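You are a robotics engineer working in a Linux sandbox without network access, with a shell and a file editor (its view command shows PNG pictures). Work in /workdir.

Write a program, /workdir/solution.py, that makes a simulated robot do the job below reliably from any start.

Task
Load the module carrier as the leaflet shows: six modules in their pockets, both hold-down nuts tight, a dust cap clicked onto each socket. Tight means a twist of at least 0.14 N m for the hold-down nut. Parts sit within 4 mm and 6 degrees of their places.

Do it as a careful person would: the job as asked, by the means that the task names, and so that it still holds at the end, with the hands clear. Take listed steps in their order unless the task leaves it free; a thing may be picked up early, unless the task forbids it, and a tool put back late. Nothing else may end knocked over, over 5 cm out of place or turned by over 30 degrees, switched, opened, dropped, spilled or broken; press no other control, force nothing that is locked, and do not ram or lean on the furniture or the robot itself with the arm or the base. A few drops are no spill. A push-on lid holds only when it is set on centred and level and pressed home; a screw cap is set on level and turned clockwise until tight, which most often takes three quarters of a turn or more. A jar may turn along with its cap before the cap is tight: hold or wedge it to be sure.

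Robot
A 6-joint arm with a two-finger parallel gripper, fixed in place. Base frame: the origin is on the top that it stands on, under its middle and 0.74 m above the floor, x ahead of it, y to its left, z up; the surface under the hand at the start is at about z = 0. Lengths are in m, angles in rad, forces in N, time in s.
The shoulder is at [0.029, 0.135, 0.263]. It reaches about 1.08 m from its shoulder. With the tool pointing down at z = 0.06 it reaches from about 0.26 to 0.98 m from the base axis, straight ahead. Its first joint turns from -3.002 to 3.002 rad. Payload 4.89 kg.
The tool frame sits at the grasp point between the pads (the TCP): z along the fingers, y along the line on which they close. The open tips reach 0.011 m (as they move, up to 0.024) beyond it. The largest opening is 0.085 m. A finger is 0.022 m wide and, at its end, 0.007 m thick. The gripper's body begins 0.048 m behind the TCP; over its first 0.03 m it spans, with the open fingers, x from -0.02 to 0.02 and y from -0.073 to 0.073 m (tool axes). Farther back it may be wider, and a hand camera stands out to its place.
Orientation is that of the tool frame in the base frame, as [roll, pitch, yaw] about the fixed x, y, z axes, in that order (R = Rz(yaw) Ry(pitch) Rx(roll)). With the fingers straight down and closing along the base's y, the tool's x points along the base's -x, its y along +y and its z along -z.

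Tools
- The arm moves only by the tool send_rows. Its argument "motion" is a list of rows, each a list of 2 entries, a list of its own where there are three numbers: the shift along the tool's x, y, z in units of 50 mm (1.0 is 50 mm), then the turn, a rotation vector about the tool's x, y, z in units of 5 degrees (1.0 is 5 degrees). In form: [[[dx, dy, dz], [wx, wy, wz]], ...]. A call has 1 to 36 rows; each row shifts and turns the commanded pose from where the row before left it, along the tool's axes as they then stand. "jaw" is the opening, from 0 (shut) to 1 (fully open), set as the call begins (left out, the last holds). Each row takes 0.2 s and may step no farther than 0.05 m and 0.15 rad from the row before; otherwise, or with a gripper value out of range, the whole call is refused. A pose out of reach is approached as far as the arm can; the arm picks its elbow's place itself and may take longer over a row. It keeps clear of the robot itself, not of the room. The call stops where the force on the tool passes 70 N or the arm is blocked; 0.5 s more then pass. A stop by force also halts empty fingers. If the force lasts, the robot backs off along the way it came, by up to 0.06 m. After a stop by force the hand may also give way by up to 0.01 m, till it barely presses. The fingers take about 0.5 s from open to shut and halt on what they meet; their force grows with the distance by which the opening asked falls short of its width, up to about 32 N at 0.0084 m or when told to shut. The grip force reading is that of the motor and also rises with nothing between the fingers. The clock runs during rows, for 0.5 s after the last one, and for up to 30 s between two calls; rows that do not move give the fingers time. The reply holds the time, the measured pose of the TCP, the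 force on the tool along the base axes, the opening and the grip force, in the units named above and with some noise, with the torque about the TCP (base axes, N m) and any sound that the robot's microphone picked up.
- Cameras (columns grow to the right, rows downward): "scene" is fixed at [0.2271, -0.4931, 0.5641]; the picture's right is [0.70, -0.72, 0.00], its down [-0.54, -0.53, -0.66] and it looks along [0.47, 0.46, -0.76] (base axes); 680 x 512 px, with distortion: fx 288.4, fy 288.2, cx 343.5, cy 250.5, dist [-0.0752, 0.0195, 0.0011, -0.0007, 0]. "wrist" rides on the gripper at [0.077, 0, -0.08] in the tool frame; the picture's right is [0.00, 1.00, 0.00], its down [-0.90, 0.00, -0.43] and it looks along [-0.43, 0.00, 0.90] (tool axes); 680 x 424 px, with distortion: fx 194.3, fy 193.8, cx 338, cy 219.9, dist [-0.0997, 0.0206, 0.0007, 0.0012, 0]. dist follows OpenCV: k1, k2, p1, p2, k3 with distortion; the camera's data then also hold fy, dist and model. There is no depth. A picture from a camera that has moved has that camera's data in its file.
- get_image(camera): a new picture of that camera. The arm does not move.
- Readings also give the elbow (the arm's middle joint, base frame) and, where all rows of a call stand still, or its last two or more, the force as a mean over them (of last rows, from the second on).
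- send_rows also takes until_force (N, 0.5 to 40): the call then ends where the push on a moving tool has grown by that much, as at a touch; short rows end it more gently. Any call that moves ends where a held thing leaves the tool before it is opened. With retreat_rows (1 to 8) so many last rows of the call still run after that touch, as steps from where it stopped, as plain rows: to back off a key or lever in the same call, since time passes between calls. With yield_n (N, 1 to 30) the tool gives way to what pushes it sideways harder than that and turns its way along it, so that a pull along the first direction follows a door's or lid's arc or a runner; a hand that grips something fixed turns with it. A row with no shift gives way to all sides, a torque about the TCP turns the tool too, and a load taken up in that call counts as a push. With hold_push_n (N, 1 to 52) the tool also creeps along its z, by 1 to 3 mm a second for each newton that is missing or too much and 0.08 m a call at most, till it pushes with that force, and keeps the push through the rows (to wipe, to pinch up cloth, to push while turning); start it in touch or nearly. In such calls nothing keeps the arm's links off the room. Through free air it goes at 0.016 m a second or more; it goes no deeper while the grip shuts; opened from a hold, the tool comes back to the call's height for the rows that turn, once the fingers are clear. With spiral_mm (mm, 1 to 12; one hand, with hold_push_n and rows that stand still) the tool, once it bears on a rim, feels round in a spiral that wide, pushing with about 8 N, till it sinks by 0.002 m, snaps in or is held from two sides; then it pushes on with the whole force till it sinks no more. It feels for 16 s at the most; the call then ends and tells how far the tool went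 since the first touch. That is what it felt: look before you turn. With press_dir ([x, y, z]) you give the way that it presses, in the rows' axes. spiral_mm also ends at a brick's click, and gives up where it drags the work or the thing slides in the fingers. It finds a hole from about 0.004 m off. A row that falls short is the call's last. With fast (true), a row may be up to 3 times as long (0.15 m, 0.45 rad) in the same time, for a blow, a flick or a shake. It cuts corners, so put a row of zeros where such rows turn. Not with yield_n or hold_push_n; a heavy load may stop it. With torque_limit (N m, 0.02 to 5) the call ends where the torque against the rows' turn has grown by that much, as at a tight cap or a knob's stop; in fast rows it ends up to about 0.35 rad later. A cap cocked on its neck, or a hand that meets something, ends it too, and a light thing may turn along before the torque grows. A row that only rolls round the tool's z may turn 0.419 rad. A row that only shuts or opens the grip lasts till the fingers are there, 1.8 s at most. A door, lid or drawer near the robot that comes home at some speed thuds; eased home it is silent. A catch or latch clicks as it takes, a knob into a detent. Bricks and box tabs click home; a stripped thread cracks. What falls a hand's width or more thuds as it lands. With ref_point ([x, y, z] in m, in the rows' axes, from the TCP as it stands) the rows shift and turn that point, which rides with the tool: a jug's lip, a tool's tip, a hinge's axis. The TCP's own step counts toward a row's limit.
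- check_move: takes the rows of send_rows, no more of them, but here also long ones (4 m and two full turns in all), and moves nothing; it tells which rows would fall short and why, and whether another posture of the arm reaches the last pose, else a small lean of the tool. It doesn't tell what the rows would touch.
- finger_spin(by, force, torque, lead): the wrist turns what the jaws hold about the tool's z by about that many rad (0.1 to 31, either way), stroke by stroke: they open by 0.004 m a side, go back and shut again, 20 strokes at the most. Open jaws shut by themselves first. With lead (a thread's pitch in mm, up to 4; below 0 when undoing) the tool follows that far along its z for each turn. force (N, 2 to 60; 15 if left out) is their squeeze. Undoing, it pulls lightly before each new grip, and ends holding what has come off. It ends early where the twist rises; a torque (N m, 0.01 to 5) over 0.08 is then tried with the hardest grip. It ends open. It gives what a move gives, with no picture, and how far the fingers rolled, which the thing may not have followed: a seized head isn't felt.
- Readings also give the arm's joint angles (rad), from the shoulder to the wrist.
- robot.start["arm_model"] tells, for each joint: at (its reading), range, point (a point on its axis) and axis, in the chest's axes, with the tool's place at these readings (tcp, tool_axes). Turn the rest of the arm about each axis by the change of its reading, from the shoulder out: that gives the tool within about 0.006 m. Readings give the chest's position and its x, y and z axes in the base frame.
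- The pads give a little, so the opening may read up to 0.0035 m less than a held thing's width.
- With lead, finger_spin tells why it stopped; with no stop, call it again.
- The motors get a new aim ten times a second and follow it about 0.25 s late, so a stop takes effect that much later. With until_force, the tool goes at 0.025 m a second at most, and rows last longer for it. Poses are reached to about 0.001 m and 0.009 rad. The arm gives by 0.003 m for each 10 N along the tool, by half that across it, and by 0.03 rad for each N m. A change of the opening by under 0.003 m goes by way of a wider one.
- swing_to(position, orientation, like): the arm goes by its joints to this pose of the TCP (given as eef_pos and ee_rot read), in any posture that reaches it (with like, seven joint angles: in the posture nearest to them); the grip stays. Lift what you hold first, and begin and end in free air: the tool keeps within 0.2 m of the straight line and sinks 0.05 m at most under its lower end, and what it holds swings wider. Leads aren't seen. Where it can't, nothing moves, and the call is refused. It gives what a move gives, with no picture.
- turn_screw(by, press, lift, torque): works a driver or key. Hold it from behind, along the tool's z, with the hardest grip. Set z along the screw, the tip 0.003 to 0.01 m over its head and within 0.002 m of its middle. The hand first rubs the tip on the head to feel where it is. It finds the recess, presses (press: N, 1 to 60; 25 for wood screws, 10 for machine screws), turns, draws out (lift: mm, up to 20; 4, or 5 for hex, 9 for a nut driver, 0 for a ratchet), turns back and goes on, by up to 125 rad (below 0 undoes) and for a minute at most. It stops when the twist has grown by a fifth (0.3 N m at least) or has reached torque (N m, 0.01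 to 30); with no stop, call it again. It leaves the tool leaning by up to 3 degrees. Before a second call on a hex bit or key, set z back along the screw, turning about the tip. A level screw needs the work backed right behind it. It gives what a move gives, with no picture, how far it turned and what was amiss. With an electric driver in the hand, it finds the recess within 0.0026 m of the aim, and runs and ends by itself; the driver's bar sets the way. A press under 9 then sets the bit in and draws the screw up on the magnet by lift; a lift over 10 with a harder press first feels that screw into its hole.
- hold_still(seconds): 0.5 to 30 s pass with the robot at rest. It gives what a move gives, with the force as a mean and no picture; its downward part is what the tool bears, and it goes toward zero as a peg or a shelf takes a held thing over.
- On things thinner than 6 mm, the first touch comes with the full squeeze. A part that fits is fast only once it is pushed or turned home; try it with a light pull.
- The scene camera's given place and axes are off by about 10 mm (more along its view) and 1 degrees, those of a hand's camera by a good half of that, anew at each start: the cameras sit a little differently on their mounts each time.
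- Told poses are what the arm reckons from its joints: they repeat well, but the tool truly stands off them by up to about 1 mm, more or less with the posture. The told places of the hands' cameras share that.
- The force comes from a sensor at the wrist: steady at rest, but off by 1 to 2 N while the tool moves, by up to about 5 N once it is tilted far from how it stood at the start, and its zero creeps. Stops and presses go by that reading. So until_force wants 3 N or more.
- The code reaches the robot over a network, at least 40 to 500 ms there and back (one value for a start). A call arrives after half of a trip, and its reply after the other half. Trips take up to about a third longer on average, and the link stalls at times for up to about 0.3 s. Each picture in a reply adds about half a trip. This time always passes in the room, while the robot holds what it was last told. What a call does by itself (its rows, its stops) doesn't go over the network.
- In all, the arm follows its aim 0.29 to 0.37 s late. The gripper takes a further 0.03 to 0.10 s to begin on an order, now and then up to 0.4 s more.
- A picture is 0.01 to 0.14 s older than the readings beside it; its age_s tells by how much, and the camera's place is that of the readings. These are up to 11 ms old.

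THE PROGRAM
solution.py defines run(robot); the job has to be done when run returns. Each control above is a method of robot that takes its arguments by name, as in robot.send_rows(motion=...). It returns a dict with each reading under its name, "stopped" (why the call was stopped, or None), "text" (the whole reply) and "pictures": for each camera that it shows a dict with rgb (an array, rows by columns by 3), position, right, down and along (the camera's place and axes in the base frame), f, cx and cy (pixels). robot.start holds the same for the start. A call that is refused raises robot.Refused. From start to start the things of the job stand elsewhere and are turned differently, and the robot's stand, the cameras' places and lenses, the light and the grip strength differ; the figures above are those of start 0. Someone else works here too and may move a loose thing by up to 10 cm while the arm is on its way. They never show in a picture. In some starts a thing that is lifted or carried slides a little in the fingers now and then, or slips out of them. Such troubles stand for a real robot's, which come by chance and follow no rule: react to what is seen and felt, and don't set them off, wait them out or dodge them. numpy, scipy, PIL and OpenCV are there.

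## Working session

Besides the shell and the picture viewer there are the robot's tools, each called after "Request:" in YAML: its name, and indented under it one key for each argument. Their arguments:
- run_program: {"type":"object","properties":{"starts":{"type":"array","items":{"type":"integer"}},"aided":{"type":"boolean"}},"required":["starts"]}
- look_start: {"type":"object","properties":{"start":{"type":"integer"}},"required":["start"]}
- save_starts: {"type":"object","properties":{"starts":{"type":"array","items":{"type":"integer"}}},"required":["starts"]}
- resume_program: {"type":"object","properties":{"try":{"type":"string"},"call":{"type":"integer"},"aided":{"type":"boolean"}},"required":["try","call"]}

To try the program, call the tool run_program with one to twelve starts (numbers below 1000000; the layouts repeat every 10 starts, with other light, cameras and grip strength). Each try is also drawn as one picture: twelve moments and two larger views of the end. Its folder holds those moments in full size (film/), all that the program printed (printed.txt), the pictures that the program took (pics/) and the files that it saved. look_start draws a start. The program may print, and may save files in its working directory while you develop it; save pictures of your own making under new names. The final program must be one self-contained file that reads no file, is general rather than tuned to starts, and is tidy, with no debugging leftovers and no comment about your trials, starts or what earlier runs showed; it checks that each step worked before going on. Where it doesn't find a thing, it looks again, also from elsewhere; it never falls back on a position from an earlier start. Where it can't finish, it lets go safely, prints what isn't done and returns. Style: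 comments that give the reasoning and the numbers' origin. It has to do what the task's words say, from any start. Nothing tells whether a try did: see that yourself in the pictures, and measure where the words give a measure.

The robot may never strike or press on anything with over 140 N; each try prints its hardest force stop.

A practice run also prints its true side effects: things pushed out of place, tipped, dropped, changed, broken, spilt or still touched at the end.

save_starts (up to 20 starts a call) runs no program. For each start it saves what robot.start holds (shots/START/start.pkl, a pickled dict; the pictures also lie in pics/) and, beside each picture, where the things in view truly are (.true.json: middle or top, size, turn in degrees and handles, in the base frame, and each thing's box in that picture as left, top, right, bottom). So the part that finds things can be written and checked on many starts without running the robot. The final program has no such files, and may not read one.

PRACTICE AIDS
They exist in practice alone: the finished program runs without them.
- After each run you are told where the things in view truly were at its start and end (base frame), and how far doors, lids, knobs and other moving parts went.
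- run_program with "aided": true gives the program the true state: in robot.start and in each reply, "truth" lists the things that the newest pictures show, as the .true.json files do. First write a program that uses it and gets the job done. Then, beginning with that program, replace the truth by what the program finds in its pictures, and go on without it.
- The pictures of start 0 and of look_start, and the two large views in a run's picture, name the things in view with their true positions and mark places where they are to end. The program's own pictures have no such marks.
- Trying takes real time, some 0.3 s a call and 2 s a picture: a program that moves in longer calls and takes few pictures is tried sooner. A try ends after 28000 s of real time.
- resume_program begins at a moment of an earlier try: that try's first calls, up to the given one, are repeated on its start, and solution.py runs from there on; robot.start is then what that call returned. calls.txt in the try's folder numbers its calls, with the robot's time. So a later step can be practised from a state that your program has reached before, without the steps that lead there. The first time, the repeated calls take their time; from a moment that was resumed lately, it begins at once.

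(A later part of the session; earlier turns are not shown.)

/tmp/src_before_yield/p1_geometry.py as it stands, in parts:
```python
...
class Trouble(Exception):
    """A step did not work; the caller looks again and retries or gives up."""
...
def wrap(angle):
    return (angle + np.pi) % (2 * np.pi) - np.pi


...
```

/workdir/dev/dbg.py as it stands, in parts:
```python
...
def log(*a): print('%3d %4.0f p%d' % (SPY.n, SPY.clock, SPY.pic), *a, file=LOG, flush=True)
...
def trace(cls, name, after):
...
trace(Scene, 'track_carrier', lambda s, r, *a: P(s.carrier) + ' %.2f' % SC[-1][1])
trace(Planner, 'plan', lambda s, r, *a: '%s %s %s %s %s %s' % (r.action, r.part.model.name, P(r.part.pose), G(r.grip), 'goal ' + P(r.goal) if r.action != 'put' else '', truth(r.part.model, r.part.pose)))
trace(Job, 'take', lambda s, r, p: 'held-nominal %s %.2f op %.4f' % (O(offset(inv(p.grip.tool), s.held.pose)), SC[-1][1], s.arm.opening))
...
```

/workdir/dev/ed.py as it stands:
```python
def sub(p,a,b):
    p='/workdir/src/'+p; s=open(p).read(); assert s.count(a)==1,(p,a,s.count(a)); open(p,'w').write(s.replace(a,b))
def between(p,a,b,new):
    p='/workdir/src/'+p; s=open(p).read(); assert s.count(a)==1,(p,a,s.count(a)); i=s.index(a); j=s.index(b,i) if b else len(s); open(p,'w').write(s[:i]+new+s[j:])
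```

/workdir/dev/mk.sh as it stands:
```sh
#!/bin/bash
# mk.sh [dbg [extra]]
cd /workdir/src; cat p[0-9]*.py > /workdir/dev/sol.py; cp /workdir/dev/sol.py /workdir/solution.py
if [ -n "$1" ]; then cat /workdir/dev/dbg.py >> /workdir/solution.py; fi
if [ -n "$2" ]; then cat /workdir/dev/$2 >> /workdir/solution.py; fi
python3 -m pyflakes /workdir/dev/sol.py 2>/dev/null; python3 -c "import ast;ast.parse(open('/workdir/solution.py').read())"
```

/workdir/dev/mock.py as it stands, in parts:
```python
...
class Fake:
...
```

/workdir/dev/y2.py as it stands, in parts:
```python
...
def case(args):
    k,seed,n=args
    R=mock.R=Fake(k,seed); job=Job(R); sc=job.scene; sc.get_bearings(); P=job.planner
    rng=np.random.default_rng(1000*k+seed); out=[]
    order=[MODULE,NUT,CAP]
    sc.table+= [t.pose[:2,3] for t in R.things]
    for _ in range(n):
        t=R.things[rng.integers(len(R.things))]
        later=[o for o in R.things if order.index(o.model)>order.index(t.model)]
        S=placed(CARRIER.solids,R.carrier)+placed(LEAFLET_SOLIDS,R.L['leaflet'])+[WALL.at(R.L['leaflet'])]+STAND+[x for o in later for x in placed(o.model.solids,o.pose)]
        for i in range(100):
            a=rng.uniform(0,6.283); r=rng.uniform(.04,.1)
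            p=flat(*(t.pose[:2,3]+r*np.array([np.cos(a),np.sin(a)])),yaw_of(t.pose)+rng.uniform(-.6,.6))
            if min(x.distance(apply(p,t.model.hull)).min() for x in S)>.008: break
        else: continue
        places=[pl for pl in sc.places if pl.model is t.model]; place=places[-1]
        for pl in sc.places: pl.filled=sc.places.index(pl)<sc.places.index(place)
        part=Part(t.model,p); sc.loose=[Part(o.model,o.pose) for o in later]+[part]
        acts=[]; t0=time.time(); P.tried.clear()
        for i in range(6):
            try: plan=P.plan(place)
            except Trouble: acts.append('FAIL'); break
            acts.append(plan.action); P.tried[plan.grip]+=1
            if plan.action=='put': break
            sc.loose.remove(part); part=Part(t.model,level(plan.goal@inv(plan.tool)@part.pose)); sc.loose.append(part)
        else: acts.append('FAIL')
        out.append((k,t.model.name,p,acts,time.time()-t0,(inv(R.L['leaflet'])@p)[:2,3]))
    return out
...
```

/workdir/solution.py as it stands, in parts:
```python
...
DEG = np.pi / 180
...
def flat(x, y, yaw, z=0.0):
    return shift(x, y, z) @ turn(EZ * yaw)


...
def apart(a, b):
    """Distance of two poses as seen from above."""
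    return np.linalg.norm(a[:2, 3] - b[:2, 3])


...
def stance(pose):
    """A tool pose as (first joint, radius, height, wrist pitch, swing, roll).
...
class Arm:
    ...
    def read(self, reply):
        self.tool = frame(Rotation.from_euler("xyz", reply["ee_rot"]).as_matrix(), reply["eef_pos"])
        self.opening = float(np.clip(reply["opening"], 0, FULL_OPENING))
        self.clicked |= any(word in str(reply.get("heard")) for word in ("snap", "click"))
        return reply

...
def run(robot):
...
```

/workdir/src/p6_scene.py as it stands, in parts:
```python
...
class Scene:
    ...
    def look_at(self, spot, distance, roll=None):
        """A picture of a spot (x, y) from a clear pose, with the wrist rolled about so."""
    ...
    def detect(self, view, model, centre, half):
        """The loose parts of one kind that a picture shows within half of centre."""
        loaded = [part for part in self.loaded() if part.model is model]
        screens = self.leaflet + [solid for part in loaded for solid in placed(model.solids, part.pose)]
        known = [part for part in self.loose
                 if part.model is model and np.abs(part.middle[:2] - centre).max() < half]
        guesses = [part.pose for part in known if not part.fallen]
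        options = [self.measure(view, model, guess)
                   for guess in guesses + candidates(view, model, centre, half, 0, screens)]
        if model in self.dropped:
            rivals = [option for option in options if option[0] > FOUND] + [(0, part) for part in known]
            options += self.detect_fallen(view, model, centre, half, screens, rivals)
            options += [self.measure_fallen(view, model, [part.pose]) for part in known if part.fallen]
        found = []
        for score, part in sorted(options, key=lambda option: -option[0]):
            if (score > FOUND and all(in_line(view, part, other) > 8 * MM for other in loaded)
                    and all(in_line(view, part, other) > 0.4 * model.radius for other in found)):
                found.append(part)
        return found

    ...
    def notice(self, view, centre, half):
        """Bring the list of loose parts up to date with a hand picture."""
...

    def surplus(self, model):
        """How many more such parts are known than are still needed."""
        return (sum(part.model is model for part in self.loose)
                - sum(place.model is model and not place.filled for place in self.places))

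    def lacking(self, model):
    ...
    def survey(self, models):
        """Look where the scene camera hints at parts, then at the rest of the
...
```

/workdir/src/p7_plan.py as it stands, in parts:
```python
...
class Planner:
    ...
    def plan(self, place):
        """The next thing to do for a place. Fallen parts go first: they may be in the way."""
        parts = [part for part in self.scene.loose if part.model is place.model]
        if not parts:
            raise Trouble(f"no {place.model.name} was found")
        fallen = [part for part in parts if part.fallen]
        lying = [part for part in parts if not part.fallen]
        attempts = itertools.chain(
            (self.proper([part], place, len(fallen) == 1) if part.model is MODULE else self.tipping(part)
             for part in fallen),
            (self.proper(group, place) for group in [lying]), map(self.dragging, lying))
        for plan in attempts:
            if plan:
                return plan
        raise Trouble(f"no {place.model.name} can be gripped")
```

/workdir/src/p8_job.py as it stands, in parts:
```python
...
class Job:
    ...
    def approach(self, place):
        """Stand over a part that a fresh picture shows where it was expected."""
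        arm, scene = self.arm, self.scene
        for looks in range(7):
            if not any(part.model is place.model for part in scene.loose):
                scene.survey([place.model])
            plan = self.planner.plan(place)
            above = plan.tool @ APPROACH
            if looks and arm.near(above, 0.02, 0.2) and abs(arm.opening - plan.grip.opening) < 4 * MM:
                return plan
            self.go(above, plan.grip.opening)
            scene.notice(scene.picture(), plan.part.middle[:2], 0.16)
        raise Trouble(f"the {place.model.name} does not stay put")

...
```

```bash
cd /workdir/dev; python3 - <<'E'
from ed import *
sub('p7_plan.py','''        """The next thing to do for a place. Fallen parts go first: they may be in the way."""
        parts = [part for part in self.scene.loose if part.model is place.model]
        if not parts:
            raise Trouble(f"no {place.model.name} was found")
''','''        """The next thing to do for a place, or None. Fallen parts go first: they may be in the way."""
        parts = self.scene.known(place.model)
        if not parts:
            raise Trouble(f"no {place.model.name} was found")
''')
sub('p7_plan.py','''        for plan in attempts:
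            if plan:
                return plan
        raise Trouble(f"no {place.model.name} can be gripped")''','''        return next(filter(None, attempts), None)''')
sub('p6_scene.py','''    def surplus(self, model):
        """How many more such parts are known than are still needed."""
        return (sum(part.model is model for part in self.loose)
                - sum(place.model is model and not place.filled for place in self.places))
''','''    def known(self, model):
        return [part for part in self.loose if part.model is model]

    def surplus(self, model):
        """How many more such parts are known than are still needed."""
        return len(self.known(model)) - sum(place.model is model and not place.filled for place in self.places)
''')
sub('p6_scene.py','''        known = [part for part in self.loose
                 if part.model is model and np.abs(part.middle[:2] - centre).max() < half]
''','''        known = [part for part in self.known(model) if np.abs(part.middle[:2] - centre).max() < half]
''')
sub('p8_job.py','''            if not any(part.model is place.model for part in scene.loose):
                scene.survey([place.model])
            plan = self.planner.plan(place)
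''','''            if not scene.known(place.model):
                scene.survey([place.model])
            plan = self.planner.plan(place)
            if plan is None:
                # What was seen earlier or from afar may lie otherwise now, or be an illusion.
                for spot in [part.middle[:2] for part in scene.known(place.model)]:
                    scene.notice(scene.look_at(spot, 0.15, wrap(stance(arm.tool)[5] + 1.5)), spot, 0.16)
                raise Trouble(f"no {place.model.name} can be gripped")
''')
s=open('dbg.py').read()
s=s.replace("trace(Planner, 'plan', lambda s, r, *a: '%s","trace(Planner, 'plan', lambda s, r, *a: 'none' if r is None else '%s")
open('dbg.py','w').write(s)
s=open('y2.py').read()
s=s.replace("            acts.append(plan.action)","            if plan is None: acts.append('FAIL'); break\n            acts.append(plan.action)")
open('y2.py','w').write(s)
E
cd ..; dev/mk.sh; awk 'length>110 {print FNR": "$0}' solution.py; python3 -m pyflakes solution.py; cat src/p1_geometry.py src/p3_vision.py; sed -n 1,95p src/p2_models.py
```

```text
1305:         return len(self.known(model)) - sum(place.model is model and not place.filled for place in self.places)
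"""Load the module carrier: six modules, two hold-down nuts, six dust caps.

The hand camera is first calibrated on the carrier. Each part is then found
in a survey, measured close up by fitting its edges, gripped, measured again
in the fingers next to its place, put in by touch, and checked. Parts that
lie too near or too far for an upright hand are first brought within reach.

Lengths are in m and angles in rad; a pose is a 4 x 4 matrix. Sizes of parts
are written in mm and were measured by multi-view fits in hand pictures.
"""
import collections
import contextlib
import functools
import heapq
import itertools

import cv2
import numpy as np
from scipy.optimize import least_squares
from scipy.spatial.transform import Rotation

MM = 1e-3
DEG = np.pi / 180
EX, EY, EZ = np.eye(3)


class Trouble(Exception):
    """A step did not work; the caller looks again and retries or gives up."""


# ---------------------------------------------------------------- geometry

def frame(rot=np.eye(3), pos=(0, 0, 0)):
    pose = np.eye(4)
    pose[:3, :3], pose[:3, 3] = rot, pos
    return pose


def shift(x, y, z):
    return frame(pos=(x, y, z))


def turn(rotvec):
    return frame(Rotation.from_rotvec(rotvec).as_matrix())


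def flat(x, y, yaw, z=0.0):
    return shift(x, y, z) @ turn(EZ * yaw)


def inv(pose):
    return frame(pose[:3, :3].T, -pose[:3, :3].T @ pose[:3, 3])


def apply(pose, points):
    return np.asarray(points) @ pose[:3, :3].T + pose[:3, 3]


def nudge(six):
    """The pose of a shift (first three) and a rotation vector (last three)."""
    return shift(*six[:3]) @ turn(six[3:])


def offset(a, b):
    """Shift and rotation vector that lead from pose a to b, in a's axes."""
    step = inv(a) @ b
    return np.r_[step[:3, 3], Rotation.from_matrix(step[:3, :3]).as_rotvec()]


def unit(v):
    return v / np.maximum(np.linalg.norm(v, axis=-1, keepdims=True), 1e-12)


def wrap(angle):
    return (angle + np.pi) % (2 * np.pi) - np.pi


def yaw_of(pose):
    return np.arctan2(pose[1, 0], pose[0, 0])


def tilt_of(pose):
    return np.arccos(np.clip(pose[2, 2], -1, 1))


def level(pose, z=0.0):
    return flat(pose[0, 3], pose[1, 3], yaw_of(pose), z)


def apart(a, b):
    """Distance of two poses as seen from above."""
    return np.linalg.norm(a[:2, 3] - b[:2, 3])


def cheapest(options):
    """Options (cost, ...) without their costs, the cheapest first."""
    return [option[1:] for option in sorted(options, key=lambda option: option[0])]


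class Solid:
    """A box from corner lo to hi (mm), or the upright cylinder inside it."""

    def __init__(self, lo, hi, round_=False, pose=np.eye(4)):
        self.lo, self.hi = np.minimum(lo, hi), np.maximum(lo, hi)
        self.round, self.pose = round_, pose
        self.middle, self.half = (self.lo + self.hi) * MM / 2, (self.hi - self.lo) * MM / 2

    def at(self, pose, grow=0):
        return Solid(self.lo - grow, self.hi + grow, self.round, pose @ self.pose)

    def local(self, points):
        return (points - self.pose[:3, 3]) @ self.pose[:3, :3] - self.middle

    def distance(self, points):
        """Distance of points from the surface, below zero inside."""
        p = self.local(points)
        d = np.abs(p) - self.half
        if self.round:
            rim = np.hypot(p[..., 0], p[..., 1]) - self.half[0]
            d = np.stack([rim, d[..., 2]], -1)
        return np.linalg.norm(np.maximum(d, 0), axis=-1) + np.minimum(d.max(-1), 0)

    def crossed(self, eye, points, grow=0.0, upto=1.0):
        """Which sight lines pass through it within upto times their length."""
        start = self.local(eye)
        way = self.local(points) - start
        way = np.where(np.abs(way) < 1e-9, 1e-9, way)
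        half = self.half + grow
        a, b = (-half - start) / way, (half - start) / way
        enter, leave = np.minimum(a, b).max(-1), np.maximum(a, b).min(-1)
        if self.round:
            square = (way[..., :2] ** 2).sum(-1)
            nearest = -(way[..., :2] * start[..., :2]).sum(-1) / square
            miss = (start[..., :2] ** 2).sum(-1) - half[0] ** 2
            chord = np.sqrt(np.maximum(nearest ** 2 - miss / square, 0))
            enter = np.maximum(enter, nearest - chord)
            leave = np.minimum(leave, nearest + chord)
        return (enter < leave) & (enter < upto) & (leave > 0)


def cylinder(radius, z0, z1, x=0, y=0):
    return Solid((x - radius, y - radius, z0), (x + radius, y + radius, z1), True)


def placed(solids, pose, grow=0):
    return [solid.at(pose, grow) for solid in solids]


def hidden(solids, eye, points, grow=0.0, upto=1.0):
    out = np.zeros(np.broadcast(eye, points).shape[:-1], bool)
    for solid in solids:
        out |= solid.crossed(eye, points, grow, upto)
    return out


# ------------------------------------------------------------------ vision

class View:
    """One picture with its camera; mount_error corrects the told pose."""

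    def __init__(self, picture, opening=None, mount_error=np.zeros(6)):
        axes = np.array([picture[k] for k in ("right", "down", "along")]).T
        self.told = frame(Rotation.from_matrix(axes).as_matrix(), picture["position"])
        self.focal = np.array([picture["f"], picture.get("fy", picture["f"])])
        self.centre = np.array([picture["cx"], picture["cy"]])
        self.dist = np.array(picture.get("dist", np.zeros(5)))
        self.tool = self.told @ inv(MOUNT)
        self.screens = STAND + ([] if opening is None else placed(hand_solids(opening), self.tool))
        self.correct(mount_error)
        # Most of any picture is grey table, wall or floor. Scaling that to a
        # neutral 150 takes out the camera's brightness and colour cast.
        rgb = picture["rgb"].astype(np.float32)
        sample = rgb[::4, ::4].reshape(-1, 3)
        shade = sample.mean(1)
        white = np.median(sample[shade > 0.6 * np.percentile(shade, 90)], 0)
        self.rgb = cv2.GaussianBlur(rgb * (150 / white), (0, 0), 0.6)

    def correct(self, mount_error):
        self.pose = self.told @ nudge(mount_error)
        self.eye = self.pose[:3, 3]

    def project(self, points):
        """Pixels of points; far off the picture for those beside or behind it."""
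        p = (points - self.eye) @ self.pose[:3, :3]
        depth = np.maximum(p[..., 2], 1e-6)
        x, y = np.clip(p[..., 0] / depth, -4, 4), np.clip(p[..., 1] / depth, -4, 4)
        k1, k2, p1, p2, k3 = self.dist
        r2 = x * x + y * y
        gain = 1 + r2 * (k1 + r2 * (k2 + r2 * k3))
        bent = np.stack([x * gain + 2 * p1 * x * y + p2 * (r2 + 2 * x * x),
                         y * gain + 2 * p2 * x * y + p1 * (r2 + 2 * y * y)], -1)
        return np.where((p[..., 2:] > 0.01) & (r2 < 8)[..., None],
                        bent * self.focal + self.centre, -1e3)

    def shows(self, points, screens=(), grow=1 * MM):
        pixels = self.project(points)
        inside = ((pixels > 4) & (pixels < np.array(self.rgb.shape[1::-1]) - 5)).all(-1)
        return inside & ~hidden(self.screens + list(screens), self.eye, points, grow)

    def colours(self, pixels):
        pixels = pixels.astype(np.float32)
        return cv2.remap(self.rgb, pixels[..., 0], pixels[..., 1], cv2.INTER_LINEAR)

    def from_above(self, corner, shape, step, z, screens=()):
        """The level plane at height z as a map (x by y), and where it is seen."""
        cells = np.stack(np.indices(shape), -1) * step + corner
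        points = np.dstack([cells, np.full(shape, z)])
        return self.colours(self.project(points)), self.shows(points, screens, 3 * MM)


def find_edges(view, model, pose, reach, screens=()):
    """Look for the model's edges within reach pixels of where pose puts them.

    Gives the samples that should show, the pixel found for each, the edge's
    normal in the picture, and a weight that is zero where none was found.
    """
    eye = apply(inv(pose), view.eye)
    sight = unit(eye - model.point)
    front, wall = (sight * model.face).sum(1), (sight * model.side).sum(1)
    beyond = model.point + (model.face + model.side) * 0.4 * MM
    outline = ~model.mark & (front * wall < 0) & ~hidden(model.solids, eye, beyond, upto=9)
    crease = ~model.mark & (front > 0.2) & (wall > 0.2) & (model.wall == 0)
    marked = model.mark & (front > 0.15) & np.select(
        [model.wall > 0, model.wall < 0], [wall > 0.15, wall < -0.05], True)
    inward = np.where(outline[:, None], -model.face - model.side, -model.side)
    mix = np.where(outline[:, None], model.colour, model.mix)
    points = apply(pose, model.point)
    use = np.flatnonzero((outline | crease | marked) & view.shows(points, screens)
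                         & ~hidden(model.solids, eye, model.point, -0.4 * MM))
    if not len(use):
        return use, np.zeros((0, 2)), np.zeros((0, 2)), np.zeros(0)

    pixels = view.project(points[use])

    def in_picture(direction):
        return view.project(points[use] + direction[use] @ pose[:3, :3].T * 1e-4) - pixels

    tangent = unit(in_picture(np.cross(model.face, model.side)))
    normal = tangent[:, ::-1] * (1, -1)
    normal *= np.sign((normal * in_picture(inward)).sum(1))[:, None]
    steps = np.arange(-reach - 1, reach + 1.01, 0.25)
    line = pixels[:, None] + normal[:, None] * steps[:, None]
    strip = sum(view.colours(line + tangent[:, None] * k) for k in (-1.2, 0, 1.2)) / 3
    profile = np.einsum("nkc,nc->nk", strip, mix[use])
    slope, steps = profile[:, 4:] - profile[:, :-4], steps[2:-2]
    # Which face of a crease is the brighter depends on the hand's shadow.
    slope = np.where(crease[use, None], np.abs(slope), slope)
    best = np.argmax(slope * np.exp(-0.5 * (steps / (1.2 * reach)) ** 2), 1)
    best = np.clip(best, 2, len(steps) - 3)
    before, peak, after = (slope[np.arange(len(use)), best + k] for k in (-2, 0, 2))
    fine = 0.25 * (before - after) / np.minimum(before - 2 * peak + after, -1e-6)
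    found = pixels + normal * (steps[best] + np.clip(fine, -0.5, 0.5))[:, None]
    # Grain gives slopes of about one grey level a pixel.
    clear = (peak > 2) & (peak > 0.97 * np.maximum(before, after))
    return use, found, normal, clear * np.minimum(peak / 8, 1)


# How far a pose may be from its guess: shifts and turns, in level axes that head as the thing does.
LYING = np.array([20 * MM, 20 * MM, 0.05 * MM, 0.001, 0.001, 0.3])
RESTING = np.array([20 * MM, 20 * MM, 1 * MM, 0.003, 0.003, 0.3])  # large things show the arm's own error
SLID = np.array([0.05 * MM, 0.05 * MM, 8 * MM, 0.002, 0.002, 0.002])
THREADED = np.array([0.15 * MM, 0.15 * MM, 8 * MM, 0.002, 0.002, 0.002])
FALLEN = np.array([20 * MM, 20 * MM, 0.3 * MM, 0.01, 0.01, 0.3])
PROPPED = np.array([20 * MM, 20 * MM, 5 * MM, 0.01, 0.01, 0.3])
FREE = np.array([8 * MM, 8 * MM, 8 * MM, 0.2, 0.2, 0.2])


def fit(view, model, guess, spread=LYING, screens=(), doubt=5 * MM):
    """Refine a pose on the edges. Also gives the share of them that agree."""
    pose = guess
    axes = np.kron(np.eye(2), (inv(level(guess)) @ guess)[:3, :3])
    prior = axes.T @ np.diag(spread ** -2) @ axes
    widest = max(3, doubt * view.focal[0] / np.linalg.norm(view.eye - guess[:3, 3]))
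    for reach in (widest, widest, 0.4 * widest + 1.8, 3, 2, 2):
        use, found, normal, weight = find_edges(view, model, pose, reach, screens)
        if (weight > 0).sum() < 12:
            return guess, 0.0
        local = model.point[use]
        for _ in range(4):
            points = apply(pose, local)
            pixels = view.project(points)
            miss = ((found - pixels) * normal).sum(1)
            slope = np.stack([((view.project(points + axis * 1e-5) - pixels) * normal).sum(1)
                              for axis in pose[:3, :3].T], 1) / 1e-5
            jacobian = np.c_[slope, np.cross(local, slope)]
            trust = weight / (1 + (miss / (reach / 4)) ** 2) / 0.7 ** 2
            matrix = jacobian.T @ (jacobian * trust[:, None]) + prior
            pull = jacobian.T @ (miss * trust) - prior @ offset(guess, pose)
            pose = pose @ nudge(np.linalg.solve(matrix, pull))
    return pose, float(((np.abs(miss) < 0.8) & (weight > 0)).sum() / max(len(use), model.enough))


def best_fit(view, model, guesses, spread=LYING, screens=(), doubt=5 * MM):
    """A fit holds only within some 5 mm close up, so it is begun from several
    guesses, the likeliest first, until one agrees well."""
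    best = guesses[0], 0.0
    for guess in guesses:
        pose, score = fit(view, model, guess, spread, screens, doubt)
        if score > best[1] + 0.02:
            best = pose, score
        if best[1] > 0.75:
            break
    return best


def calibrate(views, carrier, screens):
    """The hand camera's mount error and the carrier's pose, from views of the
    carrier with the hand turned and shifted."""
    def unpack(x):
        for view in views:
            view.correct(x[:6])
        return carrier @ flat(*x[6:])

    # The task gives the mount's error as about 6 mm and half a degree.
    spread = np.array([6 * MM] * 3 + [0.01] * 3 + [0.03, 0.03, 0.2])
    x = np.zeros(9)
    for reach in (14, 12, 10, 7, 5, 3, 2, 2):
        pose = unpack(x)
        edges = [find_edges(view, CARRIER, pose, reach, screens) for view in views]

        def misses(x):
            points = apply(unpack(x), CARRIER.point)
            miss = np.concatenate([((found - view.project(points[use])) * normal).sum(1) * weight
                                   for view, (use, found, normal, weight) in zip(views, edges)])
            # Stray edges count less and less (Cauchy); the spread always counts in full.
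            return np.r_[np.sign(miss) * np.sqrt(np.log1p((5 * miss / reach) ** 2)), 2 * x / spread]

        x = least_squares(misses, x, x_scale=spread, max_nfev=10).x
    return x[:6], unpack(x)


def correlate(view, looks, spots, yaws, step, screens=(), blur=0.6):
    """How well the looks match at each spot (x, y) and yaw: their normalised
    correlation, lessened where only a part of the thing would show."""
    points, colours, mixes = looks
    margin = np.hypot(points[:, 0], points[:, 1]).max() + 2 * step
    corner = spots.min(0) - margin
    shape = tuple(np.ceil((spots.max(0) + margin - corner) / step).astype(int))
    heights, layer = np.unique(points[:, 2].round(4), return_inverse=True)
    maps = []
    for z in heights:
        rgb, seen = view.from_above(corner, shape, step, z, screens)
        smooth = cv2.GaussianBlur(np.minimum(rgb, 190) @ mixes, (0, 0), blur)
        maps.append(np.dstack([smooth, (smooth ** 2).sum(-1), np.ones(shape)]) * seen[..., None])
    maps = np.array(maps, np.float32).reshape(-1, 5)
    wanted = colours @ mixes
    sums = np.c_[wanted, (wanted ** 2).sum(1), np.ones(len(points))].astype(np.float32).T
    base = np.round((spots - corner) / step).astype(int) @ (shape[1], 1)
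    scores = np.zeros((len(spots), len(yaws)))
    for k, yaw in enumerate(yaws):
        cells = np.round(apply(flat(0, 0, yaw), points)[:, :2] / step).astype(int)
        index = cells @ (shape[1], 1) + layer * shape[0] * shape[1]
        s = sums @ maps.take(base[:, None] + index, 0)  # sums of products, looks by map
        count = np.maximum(s[:, 4, 4], 1)
        mean_map, mean_looks = s[:, 4, :3] / count[:, None], s[:, :3, 4] / count[:, None]
        both = np.trace(s[:, :3, :3], axis1=1, axis2=2) / count - (mean_map * mean_looks).sum(1)
        # The small floors keep plain areas from matching by their grain.
        var_map = s[:, 4, 3] / count - (mean_map ** 2).sum(1) + 100
        var_looks = s[:, 3, 4] / count - (mean_looks ** 2).sum(1) + 0.005
        scores[:, k] = both / np.sqrt(var_map * var_looks) * np.sqrt(count / len(points))
    return scores


def grid(centre, half, step):
    n = round(half / step)
    return np.array(list(itertools.product(range(-n, n + 1), repeat=2))) * step + centre


def best_match(views, looks, spots, yaws, step, screens=()):
    """The pose at which the looks match best over all views, and its score."""
    scores = sum(np.maximum(correlate(view, looks, spots, yaws, step, screens), 0) ** 3
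                 for view in views)
    i, k = np.unravel_index(scores.argmax(), scores.shape)
    return flat(*spots[i], yaws[k]), scores[i, k] ** (1 / 3)


def find_near(views, looks, guess, screens=()):
    yaws = yaw_of(guess) + np.arange(-6, 7) * 1.5 * DEG
    return best_match(views, looks, grid(guess[:2, 3], 0.04, 0.005), yaws, 0.005, screens)


def find_large(views, looks, centre, radius, yaws=np.arange(48) * 7.5 * DEG, screens=()):
    """Search a disc of the table for the carrier or the leaflet."""
    spots = grid(centre, radius, 0.02)
    spots = spots[(np.linalg.norm(spots - centre, axis=1) < radius)
                  & (np.linalg.norm(spots, axis=1) > 0.25)]
    pose, _ = best_match(views, looks, spots, yaws, 0.02, screens)
    return find_near(views, looks, pose, screens)


def find_modules(view, centre, half, rise, screens):
    """Rough poses of what may be modules, face up within half of centre, at the height rise."""
    step = 4 * MM
    n = round(half / step)
    corner = np.array(centre) - n * step
    rgb, seen = view.from_above(corner, (2 * n + 1, 2 * n + 1), step, rise + 12 * MM, screens)
    # Only spots with fine detail all round them are worth a closer test.
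    shade = rgb @ GREY.astype(np.float32)
    detail = np.abs(shade - cv2.GaussianBlur(shade, (0, 0), 2.5)) > 0.04 * shade + 1
    busy = cv2.blur((detail & seen).astype(np.float32), (15, 15)) > 0.3
    spots = np.argwhere(busy[::2, ::2]) * 2 * step + corner
    if not len(spots):
        return []
    looks = MODULE_LOOKS[0] + rise * EZ, *MODULE_LOOKS[1:]
    yaws = np.arange(36) * 10 * DEG
    scores = correlate(view, looks, spots, yaws, step, screens, 1.0)
    found = []
    while scores.max() > 0.35 and len(found) < 20:
        i, k = np.unravel_index(scores.argmax(), scores.shape)
        found.append(best_match([view], looks, grid(spots[i], 8 * MM, 2 * MM),
                                yaws[k] + np.arange(-4, 5) * 2.5 * DEG, 2 * MM, screens))
        # Under a glint a wrong turn can match best, so nearly as good ones stay in the race.
        beaten = (np.abs(wrap(yaws - yaws[k])) < 25 * DEG) | (scores < 0.85 * scores[i, k])
        scores[beaten & (np.linalg.norm(spots - spots[i], axis=1) < 0.05)[:, None]] = 0
    return [level(pose, rise) for pose, score in found if score > 0.35]


def coloured(rgb, model):
    """Where a picture has the strong red of a cap or the yellow of a nut."""
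    r, g, b = np.moveaxis(rgb, -1, 0)
    if model is CAP:
        return (r - g > 0.27 * r + 6) & (g - b < 0.15 * r + 2)
    return (g - b > 0.28 * r + 6) & (g > 0.7 * r) & (g < 1.05 * r)


def find_coloured(view, model, centre, half, rise, screens):
    """Rough poses of caps or nuts, by colour and size."""
    step = 2 * MM
    n = round(half / step)
    corner = np.array(centre) - n * step
    rgb, seen = view.from_above(corner, (2 * n + 1, 2 * n + 1), step, rise + 9 * MM, screens)
    _, labels = cv2.connectedComponents((coloured(rgb, model) & seen).astype(np.uint8))
    footprint = 4 * model.solids[0].half[0] * model.solids[0].half[1]
    found = []
    for label in np.flatnonzero(np.bincount(labels.ravel()) * step ** 2 > 0.4 * footprint)[1:]:
        cells = np.argwhere(labels == label) * step + corner
        sizes, axes = np.linalg.eigh(np.cov(cells.T))
        if sizes[1] < 0.035 ** 2:
            found.append(flat(*cells.mean(0), np.arctan2(axes[1, 1], axes[0, 1]), rise))
    return found


def candidates(view, model, centre, half, rise, screens):
    if model is MODULE:
        return find_modules(view, centre, half, rise, screens)
    return find_coloured(view, model, centre, half, rise, screens)


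# ------------------------------------------------------------------ models

# Mixes of red, green and blue in which the different edges stand out.
GREY = np.array([1, 1, 1]) / 3
RED = np.array([1.0, 0, 0])
REDNESS = np.array([1, -0.5, -0.5])
YELLOWNESS = np.array([0.5, 0.5, -1])
GREENNESS = np.array([-1.0, 1, 0])


def rectangle(x, y, width, height):
    w, h = width / 2, height / 2
    return [(x - w, y - h), (x + w, y - h), (x + w, y + h), (x - w, y + h)]


def along_outline(corners, z, pitch):
    """Points along an anticlockwise outline and their outward normals."""
    points, normals = [], []
    for a, b in zip(np.array(corners, float), np.roll(corners, -1, 0)):
        length = np.linalg.norm(b - a)
        trim = min(0.1 * length + 1, 5)  # blur rounds the corners
        count = max(2, round(length / pitch))
        for s in np.linspace(trim, length - trim, count):
            points.append([*(a + (b - a) * s / length), z])
            normals.append([b[1] - a[1], a[0] - b[0], 0])
    return np.array(points) * MM, unit(np.array(normals))


def along_circle(x, y, radius, z, count):
    angle = np.arange(count) * 2 * np.pi / count
    normals = np.c_[np.cos(angle), np.sin(angle), 0 * angle]
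    return (normals * radius + (x, y, z)) * MM, normals


def mark(ring, mix, wall=0):
    """An edge on a level face, with more of mix inside the ring than outside.

    With wall = 1 it counts only where the wall under it faces the camera,
    with -1 only where that wall is turned away.
    """
    points, out = ring
    n = len(points)
    return dict(point=points, face=np.tile(EZ, (n, 1)), side=out,
                mix=np.tile(mix, (n, 1)), wall=np.full(n, wall), mark=np.ones(n, bool))


def rim(ring, face=EZ, wall=0):
    """An edge of the body, between the given face and the ring's wall."""
    edges = mark(ring, GREY, wall)
    return dict(edges, face=np.tile(face, (len(ring[0]), 1)), mark=~edges["mark"])


def box_rims(lo, hi, pitch):
    """The edges of a box, counted only where they are its outline."""
    corners = [(lo[0], lo[1]), (hi[0], lo[1]), (hi[0], hi[1]), (lo[0], hi[1])]
    rims = [rim(along_outline(corners, hi[2], pitch), EZ, -1),
            rim(along_outline(corners, lo[2], pitch), -EZ, -1)]
    heights = np.linspace(lo[2], hi[2], 6)[1:-1]
    for (x, y), (face, side) in zip(corners, [(-EX, -EY), (EX, -EY), (EX, EY), (-EX, EY)]):
        points = np.array([(x, y, z) for z in heights]) * MM
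        rims.append(rim((points, np.tile(side, (4, 1))), face, -1))
    return rims


class Model:
    """A thing's solids and edge samples. colour sets it off from the table;
    a fit counts in full only if enough of the samples are in view."""

    def __init__(self, name, solids, edges, colour, enough=30):
        self.name, self.solids, self.colour, self.enough = name, solids, colour, enough
        for key in edges[0]:
            setattr(self, key, np.concatenate([group[key] for group in edges]))
        self.hull = self.point[~self.mark]
        self.radius = np.hypot(self.hull[:, 0], self.hull[:, 1]).max()

    def lowest(self, pose):
        return apply(pose, self.hull)[:, 2].min()


def pattern(step, half_width, half_height, patches, hue=2, pose=np.eye(4)):
    """Rough looks for searching: grid points (m), their colours, and the mixes
    that are compared: shade and two hues, weighted by hue.

    Each patch is (x, y, width, height, z, rgb); later ones cover earlier ones.
    """
    points, colours = [], []
    for x in np.arange(-half_width, half_width + 1, step):
        for y in np.arange(-half_height, half_height + 1, step):
            over = [p for p in patches if abs(x - p[0]) <= p[2] / 2 and abs(y - p[1]) <= p[3] / 2]
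            if over:
                points.append((x, y, over[-1][4]))
                colours.append(np.ones(3) * over[-1][5])
    mixes = np.array([GREY, hue * GREENNESS, hue * YELLOWNESS], np.float32).T
python3.13: No module named pyflakes
```

```bash
cd /workdir/dev; python3 - <<'E'
from ed import *
sub('p6_scene.py','''        return len(self.known(model)) - sum(place.model is model and not place.filled for place in self.places)
''','''        needed = sum(place.model is model and not place.filled for place in self.places)
        return len(self.known(model)) - needed
''')
E
cd ..; dev/mk.sh; awk 'length>110 {print FNR": "$0}' solution.py; python3 - <<'E'
import ast,re,builtins,collections
src=open('solution.py').read(); t=ast.parse(src)
words=collections.Counter(re.findall(r'[A-Za-z_]\w*',src))
defs=[n.name for n in ast.walk(t) if isinstance(n,(ast.FunctionDef,ast.ClassDef))]+[x.id for n in t.body if isinstance(n,ast.Assign) for g in n.targets for x in ast.walk(g) if isinstance(x,ast.Name)]
print('used once:',[d for d in defs if words[d]<2])
for f in ast.walk(t):
    if isinstance(f,ast.FunctionDef):
        st={x.id for x in ast.walk(f) if isinstance(x,ast.Name) and isinstance(x.ctx,ast.Store)}|{a.arg for a in f.args.args}
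        ld={x.id for x in ast.walk(f) if isinstance(x,ast.Name) and isinstance(x.ctx,ast.Load)}
        if st-ld-{'_','self'}: print(f.name,st-ld)
print([w for w in ('open(','debug','trial','start 0','log(') if w in src])
E
cd dev; cat > y3.py <<'E'
import mock
from mock import *
# module beside the leaflet's end, whole job in the mock
R=mock.R=Fake(4,0)
t=min(R.things,key=lambda t:apart(t.pose,flat(.42,.34,0))); t.pose=flat(.484,.384,-162*DEG)
run(R); print(' '.join(dict.fromkeys(R.events)))
E
(python3 y3.py; python3 mock.py 0.05 0.003 0 1 2 3 ) > /tmp/m1.txt 2>&1 & python3 mock.py 0.05 0.003 4 5 6 7 8 9 > /tmp/m2.txt 2>&1; wait; cat /tmp/m1.txt /tmp/m2.txt | cut -c1-220
```

```text
used once: []
[]
The carrier is loaded.
put:m8 put:m15 drag:m0 put:m-8 stroke34 put:n15 put:c-8
nut 2: a move ended early (left)
The carrier is loaded.
## 0 0 14 clock 850 pics 96 cpu 8 move module put:m-30 stroke34 drop nut
cap 4: a move ended early (left)
The carrier is loaded.
## 1 1 14 clock 874 pics 102 cpu 8 move cap put:m-15 put:m22 stroke34 drop cap put:c-8
cap 6: a move ended early (left)
The carrier is loaded.
## 2 2 14 clock 862 pics 96 cpu 9 put:m15 put:m30 stroke34 move cap put:c15 drop cap put:c22
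module 1: a move ended early (left)
The carrier is loaded.
## 3 3 14 clock 864 pics 99 cpu 13 drop module put:m8 put:m22 park:m22 put:m-8 move cap stroke34 put:c-15
The carrier is loaded.
## 4 4 14 clock 841 pics 98 cpu 9 put:m8 put:m-8 put:m22 move nut stroke34 put:n15 move cap put:c-8
module 1: a move ended early (left)
module 3: a move ended early (left)
cap 3: a move ended early (left)
The carrier is loaded.
## 5 5 14 clock 959 pics 124 cpu 12 move cap drop module put:m8 put:m-8 put:m-15 put:m-22 move nut stroke34 drop cap put:c8 put:c-15 put:c-30
The carrier is loaded.
## 6 6 14 clock 899 pics 109 cpu 15 move module park:m38 drag:m30 put:m-30 stroke34 put:n15 put:c8
nut 2: the fingers missed the nut
The carrier is loaded.
## 7 7 14 clock 894 pics 100 cpu 12 move module put:m-8 put:m8 park:m60 stroke34 move nut move cap put:c-8 put:c8
The carrier is loaded.
## 8 8 14 clock 824 pics 92 cpu 12 move module put:m22 stroke34 put:n8
The carrier is loaded.
## 9 9 14 clock 945 pics 113 cpu 263 move module move nut put:m22 park:m60 stroke34 move cap put:c-8
```

```bash
cd /workdir; cp solution.py /tmp/final_candidate_1.py; mkdir -p /tmp/prof && cp -r dev /tmp/prof/ && ln -sfn /workdir/shots /tmp/prof/shots; cd /tmp/prof/dev; (nohup nice python3 -m cProfile -s cumtime mock.py 0.05 0.003 9 > /tmp/prof9.txt 2>&1 &) ; tail -5 /workdir/solution.py
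```

```text
        print(f"Stopped, as {trouble}. Not done: {', '.join(left) if job.scene.places else 'everything'}.")
    try:
        job.withdraw()
    except Trouble as trouble:
        print(f"The hand is not clear: {trouble}")
```

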